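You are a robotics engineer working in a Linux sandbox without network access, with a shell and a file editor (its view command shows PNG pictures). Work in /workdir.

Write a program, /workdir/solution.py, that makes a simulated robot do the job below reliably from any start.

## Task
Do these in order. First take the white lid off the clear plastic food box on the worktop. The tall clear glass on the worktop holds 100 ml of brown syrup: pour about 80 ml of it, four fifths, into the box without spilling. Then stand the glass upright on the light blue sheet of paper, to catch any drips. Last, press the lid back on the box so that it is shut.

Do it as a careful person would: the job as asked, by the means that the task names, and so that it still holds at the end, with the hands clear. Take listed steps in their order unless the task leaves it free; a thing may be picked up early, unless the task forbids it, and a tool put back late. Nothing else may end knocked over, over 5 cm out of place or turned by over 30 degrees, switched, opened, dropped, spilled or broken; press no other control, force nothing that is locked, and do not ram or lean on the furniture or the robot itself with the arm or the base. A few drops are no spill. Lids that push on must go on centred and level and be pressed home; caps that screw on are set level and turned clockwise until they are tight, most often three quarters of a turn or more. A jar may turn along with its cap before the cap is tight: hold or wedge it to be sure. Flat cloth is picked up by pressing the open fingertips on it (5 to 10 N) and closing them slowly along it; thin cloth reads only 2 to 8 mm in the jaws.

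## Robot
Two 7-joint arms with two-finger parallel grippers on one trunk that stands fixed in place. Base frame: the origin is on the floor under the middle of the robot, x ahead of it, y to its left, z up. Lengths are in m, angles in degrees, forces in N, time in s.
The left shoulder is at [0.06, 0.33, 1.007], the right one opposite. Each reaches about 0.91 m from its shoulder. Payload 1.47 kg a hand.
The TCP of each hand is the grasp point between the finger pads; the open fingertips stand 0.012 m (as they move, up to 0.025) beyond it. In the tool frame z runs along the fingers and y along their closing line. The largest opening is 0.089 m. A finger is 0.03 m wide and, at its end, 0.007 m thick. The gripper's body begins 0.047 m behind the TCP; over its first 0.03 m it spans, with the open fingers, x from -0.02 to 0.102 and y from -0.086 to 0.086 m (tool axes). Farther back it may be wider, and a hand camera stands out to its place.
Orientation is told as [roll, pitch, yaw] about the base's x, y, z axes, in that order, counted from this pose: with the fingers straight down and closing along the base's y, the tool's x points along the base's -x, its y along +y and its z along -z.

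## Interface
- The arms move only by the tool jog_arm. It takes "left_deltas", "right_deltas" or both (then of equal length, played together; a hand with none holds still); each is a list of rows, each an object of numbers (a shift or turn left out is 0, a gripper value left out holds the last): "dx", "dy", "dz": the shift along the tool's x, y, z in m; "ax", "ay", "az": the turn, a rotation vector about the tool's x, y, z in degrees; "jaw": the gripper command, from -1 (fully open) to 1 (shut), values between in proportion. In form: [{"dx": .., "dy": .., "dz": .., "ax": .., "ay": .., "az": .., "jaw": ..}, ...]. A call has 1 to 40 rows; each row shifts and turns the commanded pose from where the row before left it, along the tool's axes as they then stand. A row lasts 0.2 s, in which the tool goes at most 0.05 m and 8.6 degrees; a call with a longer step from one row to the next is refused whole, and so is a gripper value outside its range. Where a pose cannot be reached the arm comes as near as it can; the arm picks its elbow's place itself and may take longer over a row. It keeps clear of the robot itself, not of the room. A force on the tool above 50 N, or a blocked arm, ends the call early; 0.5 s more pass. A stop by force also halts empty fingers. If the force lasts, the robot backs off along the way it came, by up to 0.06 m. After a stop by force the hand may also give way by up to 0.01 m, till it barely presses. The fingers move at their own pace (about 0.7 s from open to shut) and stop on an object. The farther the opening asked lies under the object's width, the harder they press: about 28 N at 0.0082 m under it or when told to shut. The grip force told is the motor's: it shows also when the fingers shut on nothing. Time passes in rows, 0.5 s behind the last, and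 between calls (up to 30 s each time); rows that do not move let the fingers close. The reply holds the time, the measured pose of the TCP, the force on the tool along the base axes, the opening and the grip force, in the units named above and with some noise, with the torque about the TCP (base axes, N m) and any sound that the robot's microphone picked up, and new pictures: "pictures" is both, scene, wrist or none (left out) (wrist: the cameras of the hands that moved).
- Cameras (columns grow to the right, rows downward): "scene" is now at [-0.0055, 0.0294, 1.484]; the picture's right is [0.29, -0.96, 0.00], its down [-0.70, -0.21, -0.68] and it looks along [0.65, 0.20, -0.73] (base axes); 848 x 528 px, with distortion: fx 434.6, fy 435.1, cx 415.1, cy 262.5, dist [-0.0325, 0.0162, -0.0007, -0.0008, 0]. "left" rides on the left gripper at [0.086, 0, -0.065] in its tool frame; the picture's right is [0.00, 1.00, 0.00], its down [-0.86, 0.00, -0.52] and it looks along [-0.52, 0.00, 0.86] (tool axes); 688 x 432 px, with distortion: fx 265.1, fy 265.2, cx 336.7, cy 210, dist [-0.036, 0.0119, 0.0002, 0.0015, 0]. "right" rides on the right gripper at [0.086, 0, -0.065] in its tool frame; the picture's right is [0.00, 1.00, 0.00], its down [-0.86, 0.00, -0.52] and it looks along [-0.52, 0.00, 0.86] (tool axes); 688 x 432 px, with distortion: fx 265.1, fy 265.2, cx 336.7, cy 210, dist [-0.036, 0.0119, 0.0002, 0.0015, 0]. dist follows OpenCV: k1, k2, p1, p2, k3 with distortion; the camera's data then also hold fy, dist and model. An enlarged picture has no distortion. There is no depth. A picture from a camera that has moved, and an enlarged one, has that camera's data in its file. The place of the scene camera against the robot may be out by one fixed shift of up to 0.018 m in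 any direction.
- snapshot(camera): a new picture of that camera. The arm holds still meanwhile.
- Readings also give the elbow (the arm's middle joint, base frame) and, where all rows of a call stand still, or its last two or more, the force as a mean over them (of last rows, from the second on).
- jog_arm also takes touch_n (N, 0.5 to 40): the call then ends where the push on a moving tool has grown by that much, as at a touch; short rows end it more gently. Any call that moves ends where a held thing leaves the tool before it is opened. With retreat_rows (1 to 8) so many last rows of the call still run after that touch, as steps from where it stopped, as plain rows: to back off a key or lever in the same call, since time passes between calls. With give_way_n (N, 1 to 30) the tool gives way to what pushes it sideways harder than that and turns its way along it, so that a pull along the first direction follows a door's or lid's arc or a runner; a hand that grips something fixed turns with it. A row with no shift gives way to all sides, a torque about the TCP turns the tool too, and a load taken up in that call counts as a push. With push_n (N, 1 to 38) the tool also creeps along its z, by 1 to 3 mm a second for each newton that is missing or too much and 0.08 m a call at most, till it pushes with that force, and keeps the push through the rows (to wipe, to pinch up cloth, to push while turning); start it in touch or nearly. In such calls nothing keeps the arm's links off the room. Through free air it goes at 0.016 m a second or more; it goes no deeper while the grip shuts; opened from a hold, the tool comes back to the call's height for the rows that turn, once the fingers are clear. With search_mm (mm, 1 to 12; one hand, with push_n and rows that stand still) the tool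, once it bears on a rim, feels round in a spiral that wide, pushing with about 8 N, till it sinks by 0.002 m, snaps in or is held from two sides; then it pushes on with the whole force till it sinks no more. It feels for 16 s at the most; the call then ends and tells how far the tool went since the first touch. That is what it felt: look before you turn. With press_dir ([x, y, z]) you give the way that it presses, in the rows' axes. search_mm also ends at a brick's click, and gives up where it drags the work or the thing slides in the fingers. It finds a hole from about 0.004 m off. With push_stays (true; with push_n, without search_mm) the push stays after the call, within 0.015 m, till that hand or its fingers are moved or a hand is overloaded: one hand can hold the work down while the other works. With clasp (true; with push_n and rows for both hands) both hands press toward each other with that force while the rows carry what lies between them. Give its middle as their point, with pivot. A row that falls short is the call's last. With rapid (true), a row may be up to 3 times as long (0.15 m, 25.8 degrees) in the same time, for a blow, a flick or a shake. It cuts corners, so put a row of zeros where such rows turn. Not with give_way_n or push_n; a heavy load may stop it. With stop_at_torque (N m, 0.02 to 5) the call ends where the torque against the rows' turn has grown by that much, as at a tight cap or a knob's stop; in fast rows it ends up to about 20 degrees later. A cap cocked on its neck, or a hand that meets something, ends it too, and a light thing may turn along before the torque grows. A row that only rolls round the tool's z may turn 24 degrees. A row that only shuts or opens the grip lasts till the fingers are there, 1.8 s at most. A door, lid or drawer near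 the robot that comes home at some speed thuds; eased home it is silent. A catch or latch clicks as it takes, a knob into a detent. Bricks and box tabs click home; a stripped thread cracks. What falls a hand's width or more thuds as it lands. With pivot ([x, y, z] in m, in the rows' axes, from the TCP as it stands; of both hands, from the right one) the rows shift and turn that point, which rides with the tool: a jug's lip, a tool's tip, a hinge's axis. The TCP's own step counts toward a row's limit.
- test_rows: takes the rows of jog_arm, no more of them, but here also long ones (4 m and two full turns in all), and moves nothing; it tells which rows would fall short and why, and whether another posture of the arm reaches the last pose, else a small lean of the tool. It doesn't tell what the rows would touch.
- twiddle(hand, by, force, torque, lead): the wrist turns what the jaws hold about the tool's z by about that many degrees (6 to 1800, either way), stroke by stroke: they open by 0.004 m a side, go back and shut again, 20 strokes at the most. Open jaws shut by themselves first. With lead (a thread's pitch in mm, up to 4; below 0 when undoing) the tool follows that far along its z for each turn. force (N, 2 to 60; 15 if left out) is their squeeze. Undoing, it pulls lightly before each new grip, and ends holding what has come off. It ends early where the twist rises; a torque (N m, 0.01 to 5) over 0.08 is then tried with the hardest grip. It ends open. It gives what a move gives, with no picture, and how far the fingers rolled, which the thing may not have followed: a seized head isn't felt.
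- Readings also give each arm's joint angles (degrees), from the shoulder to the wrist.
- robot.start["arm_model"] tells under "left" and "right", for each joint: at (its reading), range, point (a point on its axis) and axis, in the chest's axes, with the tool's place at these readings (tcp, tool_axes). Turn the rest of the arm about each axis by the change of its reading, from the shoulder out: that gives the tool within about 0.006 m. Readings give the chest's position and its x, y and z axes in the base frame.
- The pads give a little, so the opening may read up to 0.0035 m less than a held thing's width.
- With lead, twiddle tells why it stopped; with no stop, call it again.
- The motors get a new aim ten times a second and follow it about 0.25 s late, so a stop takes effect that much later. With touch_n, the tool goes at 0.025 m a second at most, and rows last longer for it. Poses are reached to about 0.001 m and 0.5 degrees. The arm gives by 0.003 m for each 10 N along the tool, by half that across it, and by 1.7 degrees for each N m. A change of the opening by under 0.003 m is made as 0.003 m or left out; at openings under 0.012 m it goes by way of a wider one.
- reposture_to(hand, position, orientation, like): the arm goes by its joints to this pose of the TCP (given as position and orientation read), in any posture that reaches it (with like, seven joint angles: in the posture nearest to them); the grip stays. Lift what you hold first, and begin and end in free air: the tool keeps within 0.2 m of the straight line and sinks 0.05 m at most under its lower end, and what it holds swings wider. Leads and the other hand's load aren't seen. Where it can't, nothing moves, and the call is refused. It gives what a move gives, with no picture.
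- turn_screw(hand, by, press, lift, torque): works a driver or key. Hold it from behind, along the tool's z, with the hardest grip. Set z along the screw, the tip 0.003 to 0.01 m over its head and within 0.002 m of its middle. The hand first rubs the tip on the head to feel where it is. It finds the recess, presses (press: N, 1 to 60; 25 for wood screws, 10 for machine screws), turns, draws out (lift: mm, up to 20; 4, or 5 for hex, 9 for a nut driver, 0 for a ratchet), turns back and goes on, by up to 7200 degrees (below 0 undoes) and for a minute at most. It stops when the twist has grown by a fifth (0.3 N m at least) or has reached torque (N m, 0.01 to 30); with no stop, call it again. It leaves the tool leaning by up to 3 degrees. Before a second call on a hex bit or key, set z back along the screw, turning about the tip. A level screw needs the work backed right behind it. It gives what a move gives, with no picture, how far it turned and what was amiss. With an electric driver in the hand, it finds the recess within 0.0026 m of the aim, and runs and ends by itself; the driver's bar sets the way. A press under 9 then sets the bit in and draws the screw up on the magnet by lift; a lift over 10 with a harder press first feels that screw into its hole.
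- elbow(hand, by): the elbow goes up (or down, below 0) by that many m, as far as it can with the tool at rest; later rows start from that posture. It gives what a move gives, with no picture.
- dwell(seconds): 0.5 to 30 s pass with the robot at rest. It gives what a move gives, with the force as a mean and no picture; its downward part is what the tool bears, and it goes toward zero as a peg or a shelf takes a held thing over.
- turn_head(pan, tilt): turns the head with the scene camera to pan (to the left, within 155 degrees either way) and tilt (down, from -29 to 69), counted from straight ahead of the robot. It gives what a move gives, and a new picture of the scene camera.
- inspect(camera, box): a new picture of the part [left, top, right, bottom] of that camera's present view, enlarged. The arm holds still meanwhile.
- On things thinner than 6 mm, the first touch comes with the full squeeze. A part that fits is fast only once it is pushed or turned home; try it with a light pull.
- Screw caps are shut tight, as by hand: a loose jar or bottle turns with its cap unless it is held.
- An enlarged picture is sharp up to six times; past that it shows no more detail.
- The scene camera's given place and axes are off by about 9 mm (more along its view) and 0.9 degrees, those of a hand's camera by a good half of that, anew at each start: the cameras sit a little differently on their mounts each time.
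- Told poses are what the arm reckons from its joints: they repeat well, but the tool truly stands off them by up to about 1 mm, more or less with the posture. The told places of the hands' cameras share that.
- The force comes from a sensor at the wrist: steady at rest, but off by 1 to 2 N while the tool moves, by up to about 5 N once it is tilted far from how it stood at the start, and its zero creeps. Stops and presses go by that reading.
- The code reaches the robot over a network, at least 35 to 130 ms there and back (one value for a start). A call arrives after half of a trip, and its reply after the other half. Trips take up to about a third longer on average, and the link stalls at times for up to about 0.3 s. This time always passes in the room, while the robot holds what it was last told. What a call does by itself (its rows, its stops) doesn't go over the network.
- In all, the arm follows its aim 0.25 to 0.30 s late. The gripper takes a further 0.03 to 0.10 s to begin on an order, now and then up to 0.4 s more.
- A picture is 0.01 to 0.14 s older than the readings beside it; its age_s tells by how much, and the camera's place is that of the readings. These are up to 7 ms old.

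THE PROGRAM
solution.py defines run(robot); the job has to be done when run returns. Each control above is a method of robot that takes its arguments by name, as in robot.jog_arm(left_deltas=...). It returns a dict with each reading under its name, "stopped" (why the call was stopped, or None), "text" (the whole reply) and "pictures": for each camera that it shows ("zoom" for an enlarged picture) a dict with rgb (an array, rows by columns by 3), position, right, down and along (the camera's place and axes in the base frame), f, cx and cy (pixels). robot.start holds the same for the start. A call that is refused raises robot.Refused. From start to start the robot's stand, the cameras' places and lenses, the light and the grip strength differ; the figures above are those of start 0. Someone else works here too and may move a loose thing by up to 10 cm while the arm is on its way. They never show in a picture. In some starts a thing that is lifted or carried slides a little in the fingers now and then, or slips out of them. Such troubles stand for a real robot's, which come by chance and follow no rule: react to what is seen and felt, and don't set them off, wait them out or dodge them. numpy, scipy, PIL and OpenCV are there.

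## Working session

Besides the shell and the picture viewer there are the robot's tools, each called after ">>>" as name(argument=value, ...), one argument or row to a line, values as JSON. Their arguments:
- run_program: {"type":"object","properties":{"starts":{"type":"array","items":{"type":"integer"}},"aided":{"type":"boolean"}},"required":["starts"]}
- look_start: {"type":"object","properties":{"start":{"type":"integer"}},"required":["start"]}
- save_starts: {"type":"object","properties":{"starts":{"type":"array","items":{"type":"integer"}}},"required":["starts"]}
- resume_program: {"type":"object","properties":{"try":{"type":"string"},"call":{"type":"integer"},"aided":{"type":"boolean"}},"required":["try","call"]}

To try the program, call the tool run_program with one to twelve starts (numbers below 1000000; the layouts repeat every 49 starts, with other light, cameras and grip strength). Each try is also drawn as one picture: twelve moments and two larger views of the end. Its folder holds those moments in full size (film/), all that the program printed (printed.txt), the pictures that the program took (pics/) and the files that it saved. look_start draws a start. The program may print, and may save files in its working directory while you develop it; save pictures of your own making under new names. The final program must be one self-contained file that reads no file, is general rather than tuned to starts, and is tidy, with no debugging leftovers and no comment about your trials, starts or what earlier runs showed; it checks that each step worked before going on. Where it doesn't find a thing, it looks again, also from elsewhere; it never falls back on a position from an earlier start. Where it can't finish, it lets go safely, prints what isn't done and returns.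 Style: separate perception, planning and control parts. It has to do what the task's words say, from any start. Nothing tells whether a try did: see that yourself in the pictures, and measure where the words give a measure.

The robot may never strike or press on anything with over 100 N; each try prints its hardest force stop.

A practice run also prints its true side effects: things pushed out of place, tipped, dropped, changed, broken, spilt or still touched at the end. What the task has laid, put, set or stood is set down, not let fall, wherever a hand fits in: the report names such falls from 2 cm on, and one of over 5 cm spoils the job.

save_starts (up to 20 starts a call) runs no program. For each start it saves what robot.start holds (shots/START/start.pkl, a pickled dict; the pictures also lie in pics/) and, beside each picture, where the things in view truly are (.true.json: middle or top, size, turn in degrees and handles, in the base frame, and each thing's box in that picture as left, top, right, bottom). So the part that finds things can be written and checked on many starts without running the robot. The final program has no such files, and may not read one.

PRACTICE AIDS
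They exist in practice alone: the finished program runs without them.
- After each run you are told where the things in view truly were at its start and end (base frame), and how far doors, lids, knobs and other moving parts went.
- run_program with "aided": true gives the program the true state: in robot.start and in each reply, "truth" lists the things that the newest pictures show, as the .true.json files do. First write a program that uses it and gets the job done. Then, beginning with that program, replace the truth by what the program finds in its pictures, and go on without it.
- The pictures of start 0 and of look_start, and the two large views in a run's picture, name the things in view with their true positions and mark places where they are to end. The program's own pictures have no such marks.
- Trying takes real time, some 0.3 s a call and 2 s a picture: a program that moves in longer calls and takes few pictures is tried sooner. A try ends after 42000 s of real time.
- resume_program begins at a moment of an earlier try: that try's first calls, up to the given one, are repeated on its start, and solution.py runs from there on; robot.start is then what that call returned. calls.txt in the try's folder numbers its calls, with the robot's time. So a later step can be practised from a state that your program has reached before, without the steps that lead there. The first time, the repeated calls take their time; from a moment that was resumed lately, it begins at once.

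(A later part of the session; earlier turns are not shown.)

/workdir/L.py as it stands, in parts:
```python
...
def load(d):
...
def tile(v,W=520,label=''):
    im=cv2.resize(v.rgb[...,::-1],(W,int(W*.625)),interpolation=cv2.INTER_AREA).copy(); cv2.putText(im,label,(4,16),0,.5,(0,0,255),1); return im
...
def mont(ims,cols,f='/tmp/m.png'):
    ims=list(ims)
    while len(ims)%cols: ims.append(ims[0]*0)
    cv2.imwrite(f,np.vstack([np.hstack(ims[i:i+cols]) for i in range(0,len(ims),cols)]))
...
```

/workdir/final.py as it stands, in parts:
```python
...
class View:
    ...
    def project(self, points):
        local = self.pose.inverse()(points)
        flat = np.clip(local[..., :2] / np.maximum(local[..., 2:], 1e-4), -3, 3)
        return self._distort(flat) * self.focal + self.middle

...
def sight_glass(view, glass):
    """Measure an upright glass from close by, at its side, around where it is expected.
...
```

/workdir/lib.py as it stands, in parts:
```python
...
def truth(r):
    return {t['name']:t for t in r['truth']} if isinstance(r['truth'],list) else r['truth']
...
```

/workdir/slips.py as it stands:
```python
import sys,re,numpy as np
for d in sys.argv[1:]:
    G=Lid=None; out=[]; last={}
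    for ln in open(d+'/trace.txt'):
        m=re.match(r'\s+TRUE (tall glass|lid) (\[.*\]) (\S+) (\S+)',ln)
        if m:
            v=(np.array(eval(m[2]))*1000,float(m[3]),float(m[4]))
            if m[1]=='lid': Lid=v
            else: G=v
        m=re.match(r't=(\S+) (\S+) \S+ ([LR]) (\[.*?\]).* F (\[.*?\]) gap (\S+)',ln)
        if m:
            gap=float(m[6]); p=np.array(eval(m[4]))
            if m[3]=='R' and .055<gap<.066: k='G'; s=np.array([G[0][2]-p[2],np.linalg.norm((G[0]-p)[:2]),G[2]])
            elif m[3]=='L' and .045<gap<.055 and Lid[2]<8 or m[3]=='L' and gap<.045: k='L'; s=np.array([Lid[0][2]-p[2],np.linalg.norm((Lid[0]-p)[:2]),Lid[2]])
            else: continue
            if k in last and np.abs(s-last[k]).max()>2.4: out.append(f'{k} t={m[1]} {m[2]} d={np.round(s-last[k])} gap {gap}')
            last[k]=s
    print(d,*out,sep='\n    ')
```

>>> run_program(
  starts=[18,20,21],
  aided=true,
)

```text
start 18: the program ran to its end; ended at 156 s after 122 calls; force stops 0; side effects: none; picture: runs/028_start18/film.png
truly, at the start (base frame, m): food box middle [0.415, 0.1, 0.944], turned -90.0 degrees; tall glass middle [0.57, -0.12, 0.989], turned -90.0 degrees; craft paper middle [0.735, -0.12, 0.914], its own corners [[0.663, -0.058, 0.914], [0.655, -0.172, 0.916], [0.807, -0.182, 0.914], [0.814, -0.069, 0.914]], 100% lying open; lid middle [0.415, 0.1, 0.973], turned -90.0 degrees; crayon middle [0.642, -0.26, 0.918], turned -78.0 degrees
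truly, at the end (base frame, m): food box middle [0.422, 0.095, 0.944], turned -90.0 degrees; tall glass middle [0.736, -0.12, 0.989], turned -100.0 degrees; craft paper middle [0.735, -0.12, 0.914], its own corners [[0.663, -0.058, 0.914], [0.655, -0.172, 0.916], [0.807, -0.182, 0.914], [0.814, -0.069, 0.914]], 100% lying open; lid middle [0.422, 0.095, 0.973], turned -90.0 degrees; crayon middle [0.642, -0.26, 0.918], turned -78.0 degrees; crayon middle [0.7, -0.255, 0.918], turned -69.0 degrees; crayon middle [0.668, -0.345, 0.918], turned -106.0 degrees; glue middle [0.805, 0.347, 0.984], slid to 0.008 (shut 0.0, open 0.02); middle cupboard drawer middle [0.643, 0.0, 0.79], slid to 0.0 (shut 0.0, open 0.575); note paper middle [0.735, 0.05, 0.914], its own corners [[0.661, 0.094, 0.914], [0.67, -0.006, 0.916], [0.809, 0.006, 0.914], [0.8, 0.106, 0.914]], 100% lying open; top left drawer unit drawer middle [0.643, 0.5, 0.789], slid to 0.0 (shut 0.0, open 0.575); glue stick middle [0.805, 0.347, 0.957], turned -142.0 degrees; crayon middle [0.758, -0.25, 0.918], turned -104.0 degrees; glue stick knob middle [0.804, 0.347, 0.92], turned to 720.0 degrees (shut 0.0, open 1800.0); crayon middle [0.738, -0.36, 0.918], turned -96.0 degrees; folded rocket slip middle [0.814, 0.493, 0.923], its own corners [[0.753, 0.492, 0.95], [0.749, 0.474, 0.916], [0.87, 0.457, 0.916], [0.873, 0.475, 0.95]], 58% lying open
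truly, parts that move: middle cupboard drawer slides from 0 (shut) to 575 (open) mm: 0 at the start, 0 to 0 on the way, 0 at the end; glue slides from 0 (shut) to 20 (open) mm: 8 at the start, 8 to 8 on the way, 8 at the end; top left drawer unit drawer slides from 0 (shut) to 575 (open) mm: 0 at the start, 0 to 0 on the way, 0 at the end; glue stick knob turns from 0 (shut) to 1800 (open) degrees: 720 at the start, -0 to 720 on the way, 720 at the end; second left drawer unit drawer slides from 0 (shut) to 575 (open) mm: 0 at the start, 0 to 0 on the way, 0 at the end
80% of the syrup is poured.
All steps are done.

start 20: the program ran to its end; ended at 154 s after 115 calls; force stops 0; side effects: none; picture: runs/028_start20/film.png
truly, at the start (base frame, m): food box middle [0.515, 0.1, 0.944], turned -90.0 degrees; tall glass middle [0.67, -0.12, 0.989], turned -90.0 degrees; craft paper middle [0.835, -0.12, 0.914], its own corners [[0.763, -0.058, 0.914], [0.755, -0.172, 0.916], [0.907, -0.182, 0.914], [0.914, -0.069, 0.914]], 100% lying open; lid middle [0.515, 0.1, 0.973], turned -90.0 degrees
truly, at the end (base frame, m): food box middle [0.523, 0.094, 0.944], turned -90.0 degrees; tall glass middle [0.835, -0.121, 0.989], turned -100.0 degrees; craft paper middle [0.835, -0.12, 0.914], its own corners [[0.763, -0.058, 0.914], [0.755, -0.172, 0.916], [0.907, -0.183, 0.914], [0.914, -0.069, 0.914]], 100% lying open; lid middle [0.523, 0.094, 0.973], turned -90.0 degrees; crayon middle [0.742, -0.26, 0.918], turned -78.0 degrees; crayon middle [0.8, -0.255, 0.918], turned -69.0 degrees; crayon middle [0.768, -0.345, 0.918], turned -106.0 degrees; glue middle [0.905, 0.347, 0.984], slid to 0.008 (shut 0.0, open 0.02); note paper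 middle [0.835, 0.05, 0.914], its own corners [[0.761, 0.094, 0.914], [0.77, -0.006, 0.916], [0.909, 0.006, 0.914], [0.9, 0.106, 0.914]], 100% lying open; middle cupboard drawer middle [0.743, 0.0, 0.79], slid to 0.0 (shut 0.0, open 0.575); top left drawer unit drawer middle [0.743, 0.5, 0.789], slid to 0.0 (shut 0.0, open 0.575); glue stick middle [0.905, 0.347, 0.957], turned -142.0 degrees; crayon middle [0.858, -0.25, 0.918], turned -104.0 degrees; glue stick knob middle [0.904, 0.347, 0.92], turned to 720.0 degrees (shut 0.0, open 1800.0); crayon middle [0.838, -0.36, 0.918], turned -96.0 degrees; folded rocket slip middle [0.914, 0.493, 0.923], its own corners [[0.853, 0.492, 0.95], [0.849, 0.474, 0.916], [0.97, 0.457, 0.916], [0.973, 0.475, 0.95]], 58% lying open
truly, parts that move: middle cupboard drawer slides from 0 (shut) to 575 (open) mm: 0 at the start, 0 to 0 on the way, 0 at the end; glue slides from 0 (shut) to 20 (open) mm: 8 at the start, 8 to 8 on the way, 8 at the end; top left drawer unit drawer slides from 0 (shut) to 575 (open) mm: 0 at the start, 0 to 0 on the way, 0 at the end; glue stick knob turns from 0 (shut) to 1800 (open) degrees: 720 at the start, -0 to 720 on the way, 720 at the end; second left drawer unit drawer slides from 0 (shut) to 575 (open) mm: 0 at the start, 0 to 0 on the way, 0 at the end
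80% of the syrup is poured.
All steps are done.

start 21: the program ran to its end; ended at 145 s after 114 calls; force stops 0; side effects: none; picture: runs/028_start21/film.png
truly, at the start (base frame, m): food box middle [0.465, 0.05, 0.944], turned -90.0 degrees; tall glass middle [0.62, -0.17, 0.989], turned -90.0 degrees; craft paper middle [0.785, -0.17, 0.914], its own corners [[0.713, -0.108, 0.914], [0.705, -0.222, 0.916], [0.857, -0.232, 0.914], [0.864, -0.119, 0.914]], 100% lying open; lid middle [0.465, 0.05, 0.973], turned -90.0 degrees
truly, at the end (base frame, m): food box middle [0.471, 0.045, 0.944], turned -90.0 degrees; tall glass middle [0.785, -0.17, 0.989], turned -100.0 degrees; craft paper middle [0.784, -0.17, 0.914], its own corners [[0.713, -0.108, 0.914], [0.705, -0.222, 0.916], [0.856, -0.233, 0.914], [0.864, -0.119, 0.914]], 100% lying open; lid middle [0.471, 0.045, 0.973], turned -90.0 degrees; crayon middle [0.692, -0.31, 0.918], turned -78.0 degrees; crayon middle [0.75, -0.305, 0.918], turned -69.0 degrees; crayon middle [0.718, -0.395, 0.918], turned -106.0 degrees; glue middle [0.855, 0.297, 0.984], slid to 0.008 (shut 0.0, open 0.02); top left drawer unit drawer middle [0.693, 0.45, 0.789], slid to 0.0 (shut 0.0, open 0.575); note paper middle [0.785, 0.0, 0.914], its own corners [[0.711, 0.044, 0.914], [0.72, -0.056, 0.916], [0.859, -0.044, 0.914], [0.85, 0.056, 0.914]], 100% lying open; middle cupboard drawer middle [0.693, -0.05, 0.79], slid to 0.0 (shut 0.0, open 0.575); glue stick middle [0.855, 0.297, 0.957], turned -142.0 degrees; crayon middle [0.808, -0.3, 0.918], turned -104.0 degrees; glue stick knob middle [0.854, 0.297, 0.92], turned to 720.0 degrees (shut 0.0, open 1800.0); crayon middle [0.788,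 -0.41, 0.918], turned -96.0 degrees; folded rocket slip middle [0.864, 0.443, 0.923], its own corners [[0.803, 0.442, 0.95], [0.799, 0.424, 0.916], [0.92, 0.407, 0.916], [0.923, 0.425, 0.95]], 58% lying open
truly, parts that move: glue slides from 0 (shut) to 20 (open) mm: 8 at the start, 8 to 8 on the way, 8 at the end; middle cupboard drawer slides from 0 (shut) to 575 (open) mm: 0 at the start, 0 to 0 on the way, 0 at the end; top left drawer unit drawer slides from 0 (shut) to 575 (open) mm: 0 at the start, 0 to 0 on the way, 0 at the end; glue stick knob turns from 0 (shut) to 1800 (open) degrees: 720 at the start, -0 to 720 on the way, 720 at the end; second left drawer unit drawer slides from 0 (shut) to 575 (open) mm: 0 at the start, 0 to 0 on the way, 0 at the end
81% of the syrup is poured.
All steps are done.
```

```bash
cd /workdir; cat > pours.sh <<'E'
#!/bin/bash
for d in "$@"; do echo $d $(grep -h "sight_glass\|jog28\|^real" $d/trace.txt | sed 's/.*sight_glass.*, 0.0\(..\)\(.\)).*/\1.\2/; s/.*jog28.*/TIP/; s/.*sight_glass -> None.*/None/' | tr '\n' ' ') '| box' $(grep -h find_shape $d/trace.txt | sed 's/.*, \(....\).*/\1/' | sort | head -3); done
E
chmod +x pours.sh; ./pours.sh runs/028_*; python slips.py runs/028_*; python - <<'E'
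from L import *
ims=[]
for d in('028_start18','028_start20','028_start21'):
    V=load(d); g=[i for i,e in enumerate(V.log) if e['cam']=='right'][-1]
    z=[i for i,e in enumerate(V.log) if e['where']=='box_stayed<nest'][0]; e=len(V.log)-1
    v=V(g); v.rgb=v.rgb[60:200,230:454]
    ims+=[tile(v,500,d),tile(V(z),500),tile(V(e),500)]
mont(ims,3)
E
```

```text
runs/028_start18 38.8 39.0 38.4 38.5 TIP 10.3 TIP 07.8 07.8 08.0 07.6 real 603 | box 0.56 0.93 0.94
runs/028_start20 38.9 38.9 38.6 38.5 TIP 10.1 TIP 07.7 07.7 07.8 07.7 real 579 | box 0.90 0.91 0.94
runs/028_start21 38.7 38.9 38.8 38.6 TIP 09.5 TIP 07.5 07.5 07.6 07.6 real 535 | box 0.93 0.97 0.98
runs/028_start18
    G t=82.0 tip<pour d=[ 8.  8. 55.] gap 0.0616
    G t=90.6 tip<pour d=[ -6.  -9. -55.] gap 0.0616
    G t=96.0 tip<pour d=[ 7.  9. 56.] gap 0.0616
    G t=104.7 tip<pour d=[ -6.  -8. -56.] gap 0.0616
runs/028_start20
    G t=76.7 tip<pour d=[ 8. 10. 56.] gap 0.0616
    G t=85.2 tip<pour d=[ -7. -10. -56.] gap 0.0616
    G t=91.0 tip<pour d=[ 8. 13. 56.] gap 0.0616
    G t=99.5 tip<pour d=[ -7. -10. -56.] gap 0.0616
runs/028_start21
    G t=72.5 tip<pour d=[ 8. 12. 56.] gap 0.0616
    G t=80.9 tip<pour d=[ -6. -11. -55.] gap 0.0616
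    G t=86.2 tip<pour d=[ 6. 12. 55.] gap 0.0616
    G t=94.6 tip<pour d=[ -7. -13. -56.] gap 0.0616
```

View /tmp/m.png

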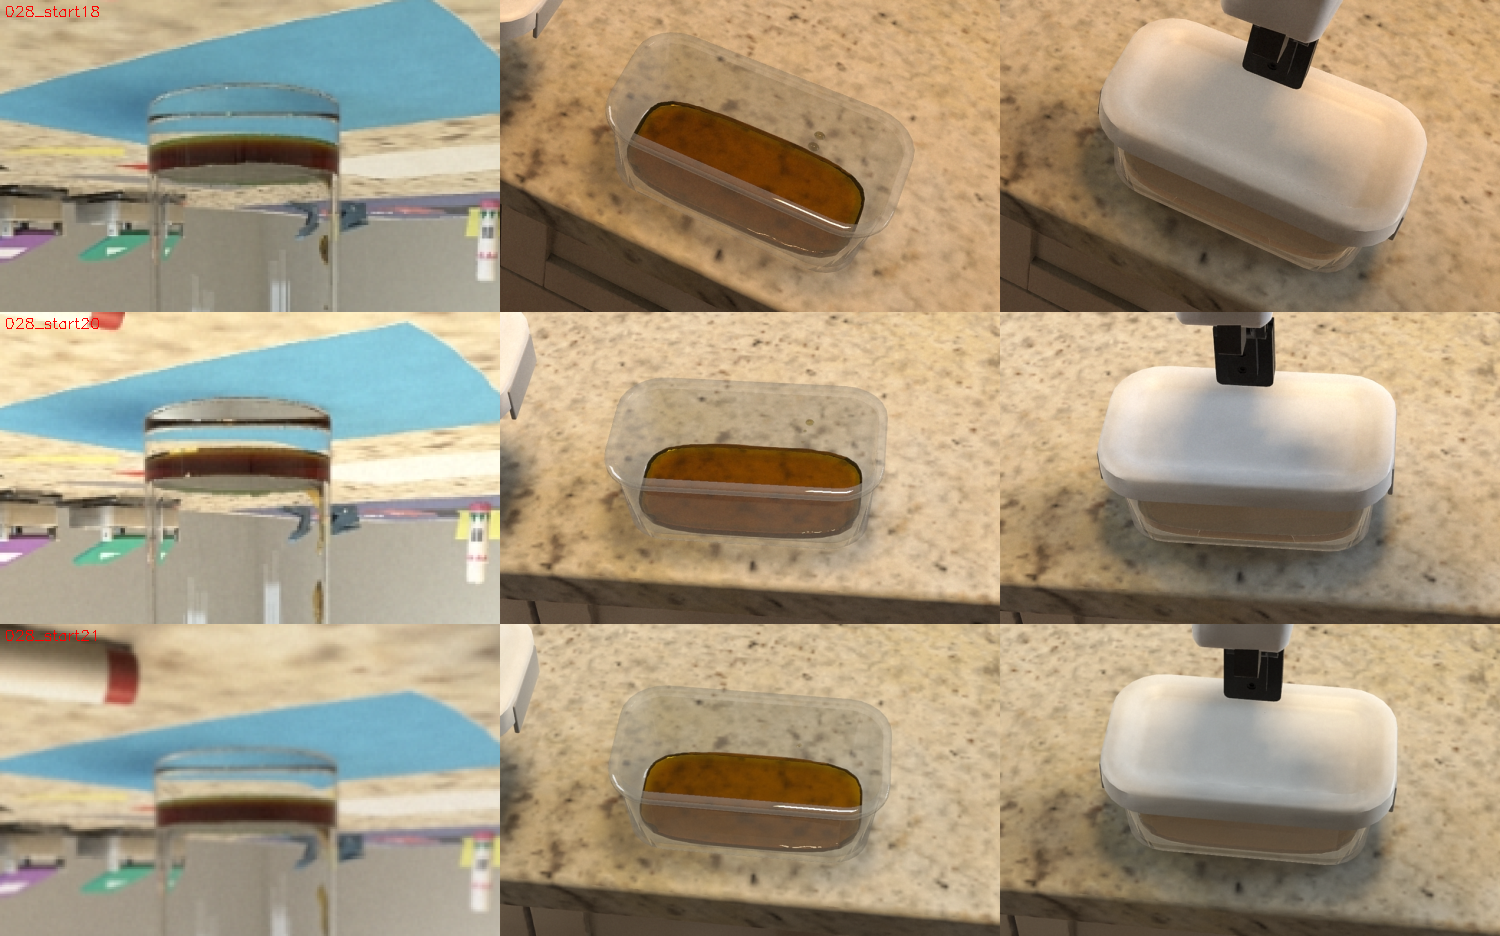

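```bash
cd /workdir && head -32 runs/028_start18/trace.txt | grep -v "^  pic\|TRUE" | cut -c1-120; python - <<'E'
from L import *
ims=[]
V=load('028_start18')
z=[i for i,e in enumerate(V.log) if e['where'].startswith('box_stayed')]
print([(i,V.log[i]['where'],V.log[i]['t']) for i in z])
for i in z[4:10]:
    v=V(i); B=np.array(v.truth['food box']['centre']); c=v.project(B+[.035,-.03,0]).astype(int)
    v.rgb=v.rgb[max(c[1]-94,0):c[1]+94,c[0]-150:c[0]+150]; ims.append(tile(v,450,f"{i} t={V.log[i]['t']}"))
mont(ims,3)
E
```

```text
    rough_worktop -> [492.0, -56.3, 923.0] 0.7s
t=1.8 survey tur0 R [372.0, -124.0, 1213.0] e   F [0.1, -0.3, 0.0] gap 0.0889 J [55, -14, -17, 90, -4, 104, -142] 
t=5.3 survey rep0 R [385.0, -160.0, 1193.0] e   F [0.2, 0.1, 0.4] gap 0.0889 J [-26, -56, 27, 129, 40, 73, -30] 
t=8.1 survey rep0 L [384.0, 340.0, 1192.0] e   F [0.3, -0.1, 0.0] gap 0.0889 J [-54, -53, 16, 128, 45, 88, -63] 
    calibration 911.7 {'left': 456, 'right': 453, 'scene': 349}
    find_shape -> (P[409.0, 64.0, 911.7] y-89.4 t0.0, 0.5656) 0.3s
t=11.9 survey tur0 R [385.0, -160.0, 1193.0] e   F [-0.1, 0.3, -0.2] gap 0.0889 J [-25, -56, 27, 129, 40, 73, -30] 
t=13.3 survey rep0 R [397.0, -154.0, 1182.0] e   F [-0.1, 0.0, 0.1] gap 0.0889 J [-27, -55, 30, 129, 42, 71, -30] 
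t=14.2 survey rep0 L [397.0, 346.0, 1182.0] e   F [0.0, 0.1, 0.3] gap 0.0889 J [-54, -51, 18, 129, 46, 85, -64] 
    calibration 911.8 {'left': 871, 'right': 864, 'scene': 475}
    find_shape -> (P[416.1, 99.7, 911.8] y-0.0 t0.0, 1.0000) 0.0s
    find_syrup -> [570.3, -120.4, 911.8] 0.0s
t=20.2 hover<take_off rep0 R [416.0, -60.0, 1071.0] e   F [0.2, 0.3, 0.0] gap 0.0889 J [11, -19, 0, 138, 74, 69, -114] 
t=22.3 hover<take_off rep0 L [417.0, 300.0, 1072.0] e   F [0.3, 0.1, -0.2] gap 0.0889 J [-28, -10, -2, 126, 52, 101, -12
[(17, 'box_stayed<stand_by_box', 27.4), (18, 'box_stayed<stand_by_box', 29.2), (19, 'box_stayed<grip_box', 37.3), (26, 'box_stayed<bring_over_box', 74.1), (28, 'box_stayed<bring_over_box', 78.7), (30, 'box_stayed<bring_over_box', 92.7), (31, 'box_stayed<bring_over_box', 92.7), (43, 'box_stayed<nest', 123.3), (45, 'box_stayed<nest', 125.5), (47, 'box_stayed<is_seated', 132.4), (50, 'box_stayed<is_seated', 136.0), (51, 'box_stayed<press_home', 142.2), (52, 'box_stayed<press_home', 143.5)]
```

View /tmp/m.png

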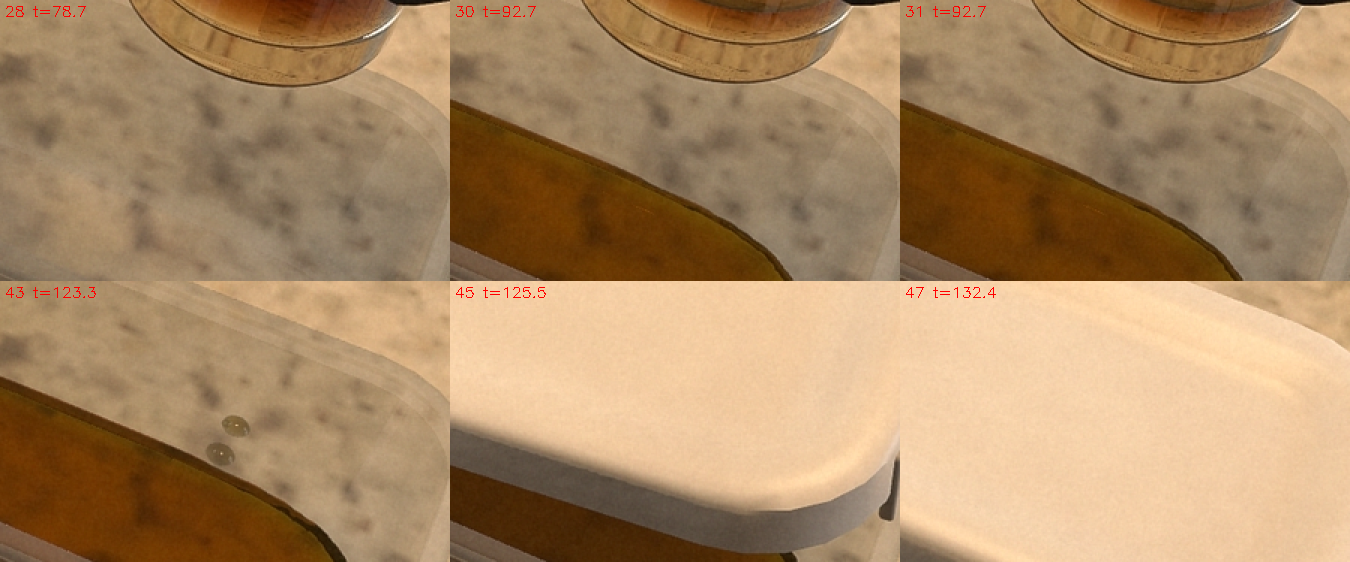

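```bash
cd /workdir && ls && wc -l src/*.py && cat build.sh mkdev.sh && cat src/a_head.py src/b_things.py
```

```text
L.py
build.sh
dev.py
e1.py
e10.py
e11.py
e12.py
e13.py
e14.py
e15.py
e16.py
e17.py
e2.py
e3.py
e4.py
e5.py
e6.py
e7.py
e8.py
e9.py
final.py
geo.py
inhand.py
kin.py
late1.py
lib.py
lm.py
mk.sh
mkdev.sh
mont.py
pics
pours.sh
runs
shots
show.sh
slips.py
solution.py
src
start0
sum.sh
t1.py
t2.py
t3.py
t3b.py
t4.py
t5.py
t6.py
t7.py
t8.py
t9.py
tab.py
tg.py
   91 src/a_head.py
   57 src/b_things.py
  230 src/c_cam.py
  169 src/d_outline.py
  138 src/e_glass.py
  137 src/f_plan.py
  166 src/g_arm.py
  110 src/h_look.py
  230 src/i_lid.py
  179 src/j_glass.py
   36 src/k_run.py
 1543 total
#!/bin/bash
cd /workdir; cat src/[a-z]_*.py > final.py
#!/bin/bash
# usage: mkdev.sh "DEV['POUR']=True" [late.py]
cd /workdir; ./build.sh
python - "$1" "$2" <<'P'
import sys
late=open(sys.argv[2]).read() if sys.argv[2] else ''
open('solution.py','w').write(open('final.py').read()+f'\nDEV_OVERRIDES={sys.argv[1]!r}\nDEV_LATE={late!r}\n'+open('dev.py').read())
P
python -m pyflakes final.py 2>/dev/null; python -c "import final"
"""Take the lid off the food box, pour four fifths of the syrup into it, stand the glass on
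the blue paper and press the lid back on.

The file has four parts: geometry, perception (what is where), planning (which poses do the
job) and control (moving the arms and carrying out the steps). Lengths are in m, angles in
degrees and forces in N.
"""
import itertools
from dataclasses import dataclass

import cv2
import numpy as np
from scipy import ndimage, optimize
from scipy.spatial import ConvexHull
from scipy.spatial.transform import Rotation


class Trouble(Exception):
    """A step cannot be finished."""


# ======================================================================================
# Geometry
# ======================================================================================

X, Y, Z = np.eye(3)


def unit(vector):
    return np.asarray(vector, float) / np.linalg.norm(vector)


def turn(axis, degrees):
    return Rotation.from_rotvec(unit(axis) * degrees, degrees=True).as_matrix()


def heading(azimuth):
    return turn(Z, azimuth) @ X


@dataclass(frozen=True)
class Pose:
    """A place and its axes. `a @ b` chains two poses, `a(points)` maps points out of a."""
    place: np.ndarray
    axes: np.ndarray

    @staticmethod
    def upright(place, yaw=0.0):
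        return Pose(np.asarray(place, float), turn(Z, yaw))

    def __matmul__(self, other):
        return Pose(self(other.place), self.axes @ other.axes)

    def __call__(self, points):
        return np.asarray(points, float) @ self.axes.T + self.place

    def inverse(self):
        return Pose(-self.place @ self.axes, self.axes.T)

    def shifted(self, shift):
        return Pose(self.place + shift, self.axes)

    def turned(self, axis, degrees, about):
        rotation = turn(axis, degrees)
        return Pose(about + rotation @ (self.place - about), rotation @ self.axes)

    def nudged(self, step):
        """Moved by a small step along and about its own axes: x, y, z, rotation vector (rad)."""
        return self @ Pose(np.asarray(step[:3]), Rotation.from_rotvec(step[3:]).as_matrix())

    def toward(self, other, share):
        swing = Rotation.from_matrix(self.axes.T @ other.axes).as_rotvec()
        return Pose(self.place + share * (other.place - self.place),
                    self.axes @ Rotation.from_rotvec(share * swing).as_matrix())

    def distance(self, other):
        return float(np.linalg.norm(self.place - other.place))

    def angle(self, other):
        return float(np.degrees(Rotation.from_matrix(self.axes.T @ other.axes).magnitude()))

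    @property
    def yaw(self):
        return float(np.degrees(np.arctan2(self.axes[1, 0] - self.axes[0, 1],
                                           self.axes[0, 0] + self.axes[1, 1])))

    @property
    def tilt(self):
        return float(np.degrees(np.arccos(np.clip(self.axes[2, 2], -1, 1))))


# ======================================================================================
# The things
# ======================================================================================
# Box and lid share one frame: its origin is under the middle of the shut box, and y runs
# along the long sides. The glass's origin is the middle of its foot.

def rounded_ring(half_x, half_y, radius, z):
    """A level rectangle with round corners, as points in order."""
    corners = []
    for k, (sx, sy) in enumerate([(1, 1), (-1, 1), (-1, -1), (1, -1)]):
        sweep = np.radians(90 * k + np.linspace(0, 90, 8))
        corners.append(np.column_stack([sx * (half_x - radius) + radius * np.cos(sweep),
                                        sy * (half_y - radius) + radius * np.sin(sweep),
                                        np.full(8, z)]))
    return np.concatenate(corners)


@dataclass(frozen=True)
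class Shape:
    """A thing made of convex parts; top is its upper edge."""
    top: np.ndarray
    parts: tuple

    @staticmethod
    def stacked(half_x, half_y, radius, profile, *more_parts):
        """A rounded body from its profile, pairs of (inset, z) from the bottom up."""
        rings = [rounded_ring(half_x - inset, half_y - inset, radius - inset, z)
                 for inset, z in profile]
        return Shape(rings[2], (np.concatenate(rings), *more_parts))


BOX_RIM = 0.061
BOX_GRIP_WIDTH = 0.079
BOX = Shape.stacked(
    0.045, 0.081, 0.026, [(0, 0.055), (0, 0.059), (0.0019, BOX_RIM)],
    np.concatenate([rounded_ring(0.0413, 0.0773, 0.023, 0.055),
                    rounded_ring(0.0361, 0.0716, 0.021, 0.0022),
                    rounded_ring(0.0331, 0.0686, 0.018, 0.0)]))

LID_SKIRT = 0.051
LID_HOLLOW = 0.064
TAB_WIDTH = 0.0505
TAB_FOOT = 0.0412
PINCH = np.array([0, 0.0837, 0.044])
LID = Shape.stacked(
    0.0491, 0.085, 0.0303, [(0, LID_SKIRT), (0, 0.0642), (0.0008, 0.0664), (0.0043, 0.068)],
    *(np.array(list(itertools.product((-TAB_WIDTH / 2, TAB_WIDTH / 2),
                                      (end * 0.0822, end * 0.0852), (TAB_FOOT, 0.055))))
      for end in (-1, 1)))

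GLASS_HEIGHT = 0.15
GLASS_RADIUS = 0.0315
GLASS_FLOOR = 0.015
SYRUP_RADIUS = 0.03
PAPER_AREA = 0.152 * 0.114
```

```bash
cd /workdir && cat src/f_plan.py src/g_arm.py
```

```text
# ======================================================================================
# Planning: the poses that do the job
# ======================================================================================

WIDEST_OPENING = 0.0888

# Joint angles that tell the arms which posture to take, for each kind of work.
POSTURES = {
    ("left", "survey"): [15, -5, 0, 110, 30, 90, -140],
    ("right", "survey"): [45, -5, -15, 110, 30, 70, -137],
    ("left", "box"): [-18, 11, 1, 132, 73, 96, -145],
    ("right", "box"): [39, 12, -15, 129, 97, 62, -137],
    ("right", "glass"): [8, -5, -13, 133, 92, 60, 55],
    ("right", "press"): [56, 24, -14, 75, 5, 80, -47],
}


def fingertip_reach(opening):
    """How far the fingertips stand beyond the TCP; the fingers swing on 55 mm links."""
    inward = (WIDEST_OPENING - opening) / 2
    return float(np.sqrt(0.055 ** 2 - (0.0355 - inward) ** 2) - 0.030)


def hand_axes(azimuth, pitch, camera_below=False):
    """Tool axes with the fingers pointing along azimuth, pitched down, and closing level."""
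    axes = turn(Z, azimuth) @ turn(Y, pitch) @ np.array([[0, 0, 1], [0, -1, 0], [1, 0, 0]])
    return axes @ turn(Z, 180) if camera_below else axes


def survey_pose(hand, box):
    side = 1 if hand == "left" else -1
    return Pose(box.place + [-0.02, side * 0.25, 0.27], hand_axes(-side * 25, 55))


# The lid is wider than the jaws open, so the left hand takes it by the edges of a tab, with
# the upper corners of its fingertips. The right hand holds the box's other end and tips it
# down, which peels the lid off. Poses here are in the frame of box and lid.
TAB_OPENING = 0.064
TAB_HOLD = Pose(np.array([0, 0.079, 0.0475])
                - hand_axes(-90, 27) @ [0.015, 0, fingertip_reach(TAB_WIDTH)], hand_axes(-90, 27))
TAB_STANDOFF = TAB_HOLD.shifted(0.03 * Y)
BOX_HOLD = Pose(np.array([0, -0.062, 0.028]), hand_axes(90, 24))
BOX_STANDOFF = BOX_HOLD.shifted(-0.068 * Y)
HOVERS = {"left": Pose(np.array([0, 0.2, 0.16]), TAB_HOLD.axes),
          "right": Pose(np.array([0, -0.16, 0.16]), BOX_HOLD.axes)}
PEEL_PIVOT = np.array([0, -0.056, 0.042])
LID_LIFT = 0.038
LID_PARKING = Pose.upright([0, 0.215, 0])


def peeled(angle):
    return BOX_HOLD.turned(X, -angle, PEEL_PIVOT)


def droop(lid_in_hand):
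    """By how many degrees the lid's far end has sunk in the pinch."""
    return float(np.degrees(np.arcsin((TAB_HOLD @ lid_in_hand).axes[2, 1])))


def propped(height):
    """The lid with its pinched tab at that height and the far one on the worktop."""
    angle = np.degrees(np.arcsin((height - PINCH[2] + TAB_FOOT) / (2 * PINCH[1])))
    return Pose.upright([0, 0, 0]).turned(X, angle, PINCH).shifted((height - PINCH[2]) * Z)


def nesting_path():
    """Lid poses in the box's frame that set it on the rim, which it fits with hardly any play.

    The tilted lid hooks one corner of its skirt over the rim, draws the box against its end
    and then its side, and so centres it before it comes down level.
    """
    skirt_corner = np.array([-0.0453, 0.0813, LID_SKIRT])
    rim_corner = np.array([-0.045, 0.081, BOX_RIM])
    stages = np.array([(-4, 10, 22, 9, 7), (-4, 10, -7.5, 9, 7), (-4, -2, -7.5, 9, 7),
                       (-4, -6, -7.5, -0.7, 7), (2, -6.5, -7.5, -0.7, 7), (6, -7, -7.5, -0.5, 0)])
    path = []
    for start, end, count in zip(stages, stages[1:], (5, 4, 8, 3, 6)):
        for *offset, pitch, roll in np.linspace(start, end, count + 1)[bool(path):]:
            axes = turn(X, -pitch) @ turn(Y, -roll)
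            path.append(Pose(rim_corner + np.array(offset) / 1000 - axes @ skirt_corner, axes))
    return path


def seated(lid, box):
    """Whether the lid lies level and centred on the box, with its skirt over the rim."""
    offset = box.inverse()(lid(Z * LID_HOLLOW)) - Z * LID_HOLLOW
    return (np.linalg.norm(offset[:2]) < 0.008 and offset[2] < 0.005
            and lid.tilt < 2 and lid.angle(box) < 3)


def press_pose(lid, gap):
    """Shut fingers pointing down, their tips this far over the lid's middle."""
    return Pose(lid(Z * LID_HOLLOW) + Z * (fingertip_reach(0) + gap), hand_axes(90, 90))


# The right hand takes the glass from the side with its camera below, which then watches the
# syrup. The glass's frame has x pointing away from the hand; it pours toward its y.
GLASS_HOLD = Pose(np.array([-0.004, 0, 0.092]), hand_axes(0, 22, camera_below=True))
GLASS_STANDOFF = GLASS_HOLD.shifted(-0.12 * X)
GLASS_OVERHEAD = GLASS_STANDOFF.shifted(0.18 * Z)
PICK_AZIMUTH, POUR_AZIMUTH, SET_AZIMUTH = 60, 70, 50
CARRY_HEIGHT = 0.03
POURED_SHARE = 0.8
POUR_TOLERANCE = 0.04
FIRST_TILT = 93


def out_of_the_way(glass_spot, box):
    """Where to stand a glass that is in the right hand's way to the box; None if it is not."""
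    across, along, _ = box.inverse()(glass_spot)
    return box([0.16, along, 0]) if abs(across) < 0.125 and -0.45 < along < 0 else None


def pouring_pose(box, tilt):
    """The glass's pose at a tilt, with its lip over the middle of the box and clear of the rim."""
    axes = turn(Z, POUR_AZIMUTH) @ turn(X, -tilt)
    lip = box([0, -0.01, 0]) - 0.012 * heading(POUR_AZIMUTH + 90)
    foot = lip - axes @ [0, GLASS_RADIUS, GLASS_HEIGHT]
    foot[2] = box.place[2] + max(0.148 - (axes @ GLASS_HOLD.place)[2],
                                 BOX_RIM + 0.015 + GLASS_RADIUS * np.sin(np.radians(tilt)))
    return Pose(foot, axes)


def tipping_strokes(tilt):
    """Tilts, one a row: up to where nothing runs yet, to the given tilt and back, and upright."""
    dry = 56
    return (np.linspace(0, dry, 9)[1:],
            np.concatenate([[62, 67], np.linspace(70, tilt, 8), np.full(12, tilt),
                            np.linspace(tilt, dry, 7)[1:]]),
            np.linspace(dry, 0, 9)[1:])


def next_tilt(tilt, poured):
    """The tilt that should pour what is still missing; each degree gives about 5 percent."""
    return tilt + float(np.clip((POURED_SHARE - poured) / 0.05, 0.6, 4.0))


# ======================================================================================
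# Control: arms and cameras
# ======================================================================================

FINGERS_DOWN = np.diag([-1.0, 1.0, -1.0])
MOST_ROWS = 40


class Rig:
    """The robot's controls, with its newest readings."""

    def __init__(self, robot):
        self.robot = robot
        self.readings = dict(robot.start)
        self.sounds = ""
        self.calibration = None
        self.left, self.right = Arm(self, "left"), Arm(self, "right")
        self.arms = (self.right, self.left)

    def call(self, control, **arguments):
        try:
            reply = getattr(self.robot, control)(**arguments)
        except self.robot.Refused as refusal:
            raise Trouble(f"{control} was refused: {refusal}") from refusal
        self.readings.update(reply)
        self.sounds += " ".join(line for line in reply["text"].splitlines()
                                if line.startswith("heard"))
        return reply

    def _view(self, camera, picture):
        view = View(camera, picture)
        return self.calibration.correct(view) if self.calibration else view

    def look(self, camera):
        return self._view(camera, self.call("snapshot", camera=camera)["pictures"][camera])

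    def turn_head(self, pan, tilt):
        return self._view("scene", self.call("turn_head", pan=pan, tilt=tilt)["pictures"]["scene"])

    def zoom(self, scene, point, width):
        """An enlarged part of the scene view, about that wide at the point."""
        size = np.array(scene.rgb.shape[1::-1])
        half = size / size[0] * min(width / scene.pixel_size(point), size[0]) / 2
        middle = np.clip(scene.project(point), half, size - half)
        box = [int(v) for v in np.round([*(middle - half), *(middle + half)])]
        return self._view("scene", self.call("inspect", camera="scene", box=box)["pictures"]["zoom"])

    def wait(self, seconds):
        self.call("dwell", seconds=seconds)

    def play(self, paths, **options):
        """Play paths of equal length, one pose a row. Returns why it stopped early, if it did."""
        for first in range(0, len(next(iter(paths.values()))), MOST_ROWS):
            rows = {f"{arm.name}_deltas": arm.rows(path[first:first + MOST_ROWS])
                    for arm, path in paths.items()}
            stopped = self.call("jog_arm", **rows, **options)["stopped"]
            if stopped:
                for arm in paths:
                    arm.aim = arm.pose
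                return stopped
        return None

    def follow(self, paths):
        """Play paths that must be gone to their ends."""
        stopped = self.play(paths)
        if stopped:
            raise Trouble(f"a move was cut short: {stopped}")
        for arm in paths:
            if arm.pose.distance(arm.aim) > 0.012 or arm.pose.angle(arm.aim) > 4:
                arm.aim = arm.pose
                raise Trouble(f"the {arm.name} arm cannot reach where it has to go")

    def move(self, goals, speed=0.18, spin=35):
        """Move arms straight to their goals through free air, at m/s and degrees/s."""
        count = max(arm.rows_needed(goal, speed, spin) for arm, goal in goals.items())
        self.follow({arm: arm.line(goal, count) for arm, goal in goals.items()})
        for arm in goals:
            arm.aim = arm.aim.toward(arm.pose, 0.35)


class Arm:
    """One arm. Its rows are relative, so it keeps track of the pose that it aims at."""

    def __init__(self, rig, name):
        self.rig, self.name = rig, name
        self.aim = self.pose

    @property
    def pose(self):
        readings = self.rig.readings
        turned = Rotation.from_euler("xyz", readings[f"{self.name}_orientation"], degrees=True)
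        return Pose(np.array(readings[f"{self.name}_position"], float),
                    turned.as_matrix() @ FINGERS_DOWN)

    @property
    def opening(self):
        return float(self.rig.readings[f"{self.name}_finger_gap"])

    @property
    def force(self):
        return np.array(self.rig.readings[f"{self.name}_force"], float)

    def grips(self, width):
        return abs(self.opening - width) < 0.0035

    def rows(self, path):
        rows = []
        for pose in path:
            step = self.aim.inverse() @ pose
            values = [*step.place, *Rotation.from_matrix(step.axes).as_rotvec(degrees=True)]
            rows.append(dict(zip(("dx", "dy", "dz", "ax", "ay", "az"), map(float, values))))
            self.aim = pose
        return rows

    def rows_needed(self, goal, speed, spin=35):
        seconds = max(self.aim.distance(goal) / speed, self.aim.angle(goal) / spin)
        return max(1, int(np.ceil(seconds / 0.2)))

    def line(self, goal, count):
        return [self.aim.toward(goal, (k + 1) / count) for k in range(count)]

    def follow(self, path):
        self.rig.follow({self: path})

    def move(self, goal, speed=0.18, spin=35):
        self.rig.move({self: goal}, speed, spin)

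    def shift(self, shift, speed=0.18):
        self.move(self.aim.shifted(shift), speed)

    def settle(self, goal, speed=0.18):
        """Move, and then take out what the readings show to be left over."""
        self.move(goal, speed)
        if self.pose.distance(goal) > 0.0008 or self.pose.angle(goal) > 0.4:
            self.aim = self.pose
            self.follow([goal])

    def touch(self, goal, force):
        """Creep toward the goal; true if something was met on the way."""
        path = self.line(goal, self.rows_needed(goal, 0.012))
        return self.rig.play({self: path}, touch_n=force) is not None

    def swing(self, goal, work):
        """Go to the goal by the joints, into the posture for that work."""
        angles = Rotation.from_matrix(goal.axes @ FINGERS_DOWN).as_euler("xyz", degrees=True)
        reply = self.rig.call("reposture_to", hand=self.name, position=goal.place.tolist(),
                              orientation=angles.tolist(), like=POSTURES[self.name, work])
        if reply["stopped"] or self.pose.distance(goal) > 0.01:
            self.aim = self.pose
            raise Trouble(f"the {self.name} arm did not get into its posture")
        self.aim = goal

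    def set_opening(self, opening):
        jaw = float(np.clip(1 - 2 * opening / WIDEST_OPENING, -1, 1))
        self.rig.call("jog_arm", **{f"{self.name}_deltas": [{"jaw": jaw}]})

    def push(self, force):
        """Press along the fingers with that force; the aim creeps on into the work."""
        self.rig.call("jog_arm", **{f"{self.name}_deltas": [{}] * 8}, push_n=force)

    def back_off(self, distance):
        """Draw back along the fingers from a press, whatever the aim has become."""
        self.rig.call("jog_arm", **{f"{self.name}_deltas": [{"dz": -distance / 5}] * 5})
        self.aim = self.pose
```

```bash
cd /workdir && cat src/h_look.py src/k_run.py
```

```text
# ======================================================================================
# Control: looking for things
# ======================================================================================

HEAD_POSES = ((5, 45), (30, 45), (-20, 45), (5, 30), (5, 60))
SURE = 0.75
TRIES = 4


class Lookout:
    """Points the cameras and tells where things are. box is where the box was last seen."""

    def __init__(self, rig):
        self.rig = rig
        self.scene = None
        self.hand_views = []
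        self.box = None

    @property
    def height(self):
        return self.rig.calibration.height

    def on_worktop(self, pose):
        return Pose.upright([*pose.place[:2], self.height], pose.yaw)

    def look_with_hands(self):
        self.hand_views += [self.rig.look("left"), self.rig.look("right")]
        return self.hand_views[-2:]

    def find_worktop(self):
        for _ in range(TRIES):
            spot = rough_worktop(*self.look_with_hands())
            if spot is not None:
                self.rig.calibration = Calibration(spot[2])
                return
            self.rig.move({arm: arm.aim.shifted(0.04 * X) for arm in self.rig.arms})
        raise Trouble("the worktop was not found")

    def calibrate(self, guess, rounds):
        """Add the present views to the calibration; true if the shut box shows near the guess."""
        self.look_with_hands()
        self.scene = self.rig.look("scene")
        zoom = self.rig.zoom(self.scene, guess.place, 0.34)
        ties = self.rig.calibration.refine(self.hand_views[-8:] + [self.scene, zoom],
                                           guess.place + 0.14 * X, rounds)
        box, support = find_shape([zoom], LID, self.on_worktop(guess), 0.08)
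        if min(ties.values()) < 30 or support < SURE:
            return False
        self.box = box
        return True

    def survey(self):
        """Find the worktop and the shut box on it, and calibrate the cameras roughly."""
        self.find_worktop()
        for pan, tilt in HEAD_POSES:
            views = self.hand_views[-2:] + [self.rig.turn_head(pan, tilt)]
            for guess in search_shape(views, LID, np.array([0.6, 0, self.height]), (0.35, 0.5))[:1]:
                for arm in self.rig.arms:
                    arm.swing(survey_pose(arm.name, guess), "survey")
                if self.calibrate(guess, [(0.002, 16), (0.002, 8), (0.0015, 5)]):
                    return
        raise Trouble("the food box was not found")

    def box_stayed(self, shape, lid=None):
        """Find the box anew, by its own shape or its lid's; true if it has not moved.

        It is looked for where it was, then around there, and then with the hands' cameras too.
        """
        covers = [lid(LID.parts[0])] if lid else []
        before = guess = self.box
        for width, hands in ((None, ()), (0.6, ()), (1.0, self.rig.arms)):
            if width:
                views = [self.rig.zoom(self.scene, before.place, width)]
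                views += [self.rig.look(arm.name) for arm in hands]
                guess = find_shape(views, shape, before, width / 4, covers)[0]
            zoom = self.rig.zoom(self.scene, guess.place + 0.03 * Z, 0.3)
            box, support = find_shape([zoom], shape, guess, 0.07, covers)
            if support > SURE:
                self.box = box
                return before.distance(box) < 0.004 and before.angle(box) < 3
        raise Trouble("the food box was lost from sight")

    def glass_spot(self):
        """Roughly where the full glass stands, or None."""
        for camera in ("scene", "right", "left"):
            spot = find_syrup(self.rig.look(camera), self.height)
            if spot is not None:
                return spot
        return None

    def paper_spot(self):
        """The middle of the blue sheet if it is in plain view, else None."""
        found = find_paper(self.rig.look("scene"), self.height)
        if found:
            found = find_paper(self.rig.zoom(self.scene, found[0], 0.45), self.height)
        return found[0] if found and found[1] > 0.9 else None

    def held_lid(self, expected):
        """The pose of the lid in the left hand, or None."""
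        pose, support = find_pinched_lid([self.rig.look("left")], expected)
        return pose if support > SURE else None

    def loose_lid(self, expected):
        """The pose of the lid lying on the box or beside it, level or not, or None."""
        for width in (0.32, 0.7):
            views = [self.rig.zoom(self.scene, expected(Z * LID_HOLLOW), width), self.rig.look("left")]
            pose, support = find_loose_lid(views, expected, self.height, width / 4)
            if support > SURE:
                return pose
        return None


# ======================================================================================
# Control: the job
# ======================================================================================

def let_go_safely(rig, *works):
    """Put down whatever the hands hold, and take them up out of the way."""
    def raise_hands():
        rig.move({arm: arm.aim.shifted(0.1 * Z) for arm in rig.arms}, speed=0.1)

    for release in (*(work.let_go for work in works), raise_hands):
        try:
            release()
        except Trouble as trouble:
            print(f"While letting go: {trouble}.")


def run(robot):
    rig = Rig(robot)
    lookout = Lookout(rig)
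    lid, glass = LidWork(rig, lookout), GlassWork(rig, lookout)
    steps = [("take the lid off the box", [lookout.survey, glass.clear_way_to_box, lid.take_off]),
             ("pour the syrup into the box", [glass.pour]),
             ("stand the glass on the paper", [glass.stand_on_paper]),
             ("press the lid back on", [lid.put_on])]
    for done, (_, actions) in enumerate(steps):
        try:
            for action in actions:
                action()
        except Trouble as trouble:
            print(f"Stopped: {trouble}.")
            let_go_safely(rig, glass, lid)
            print("Not done: " + "; ".join(name for name, _ in steps[done:]) + ".")
            return
    print("All steps are done.")
```

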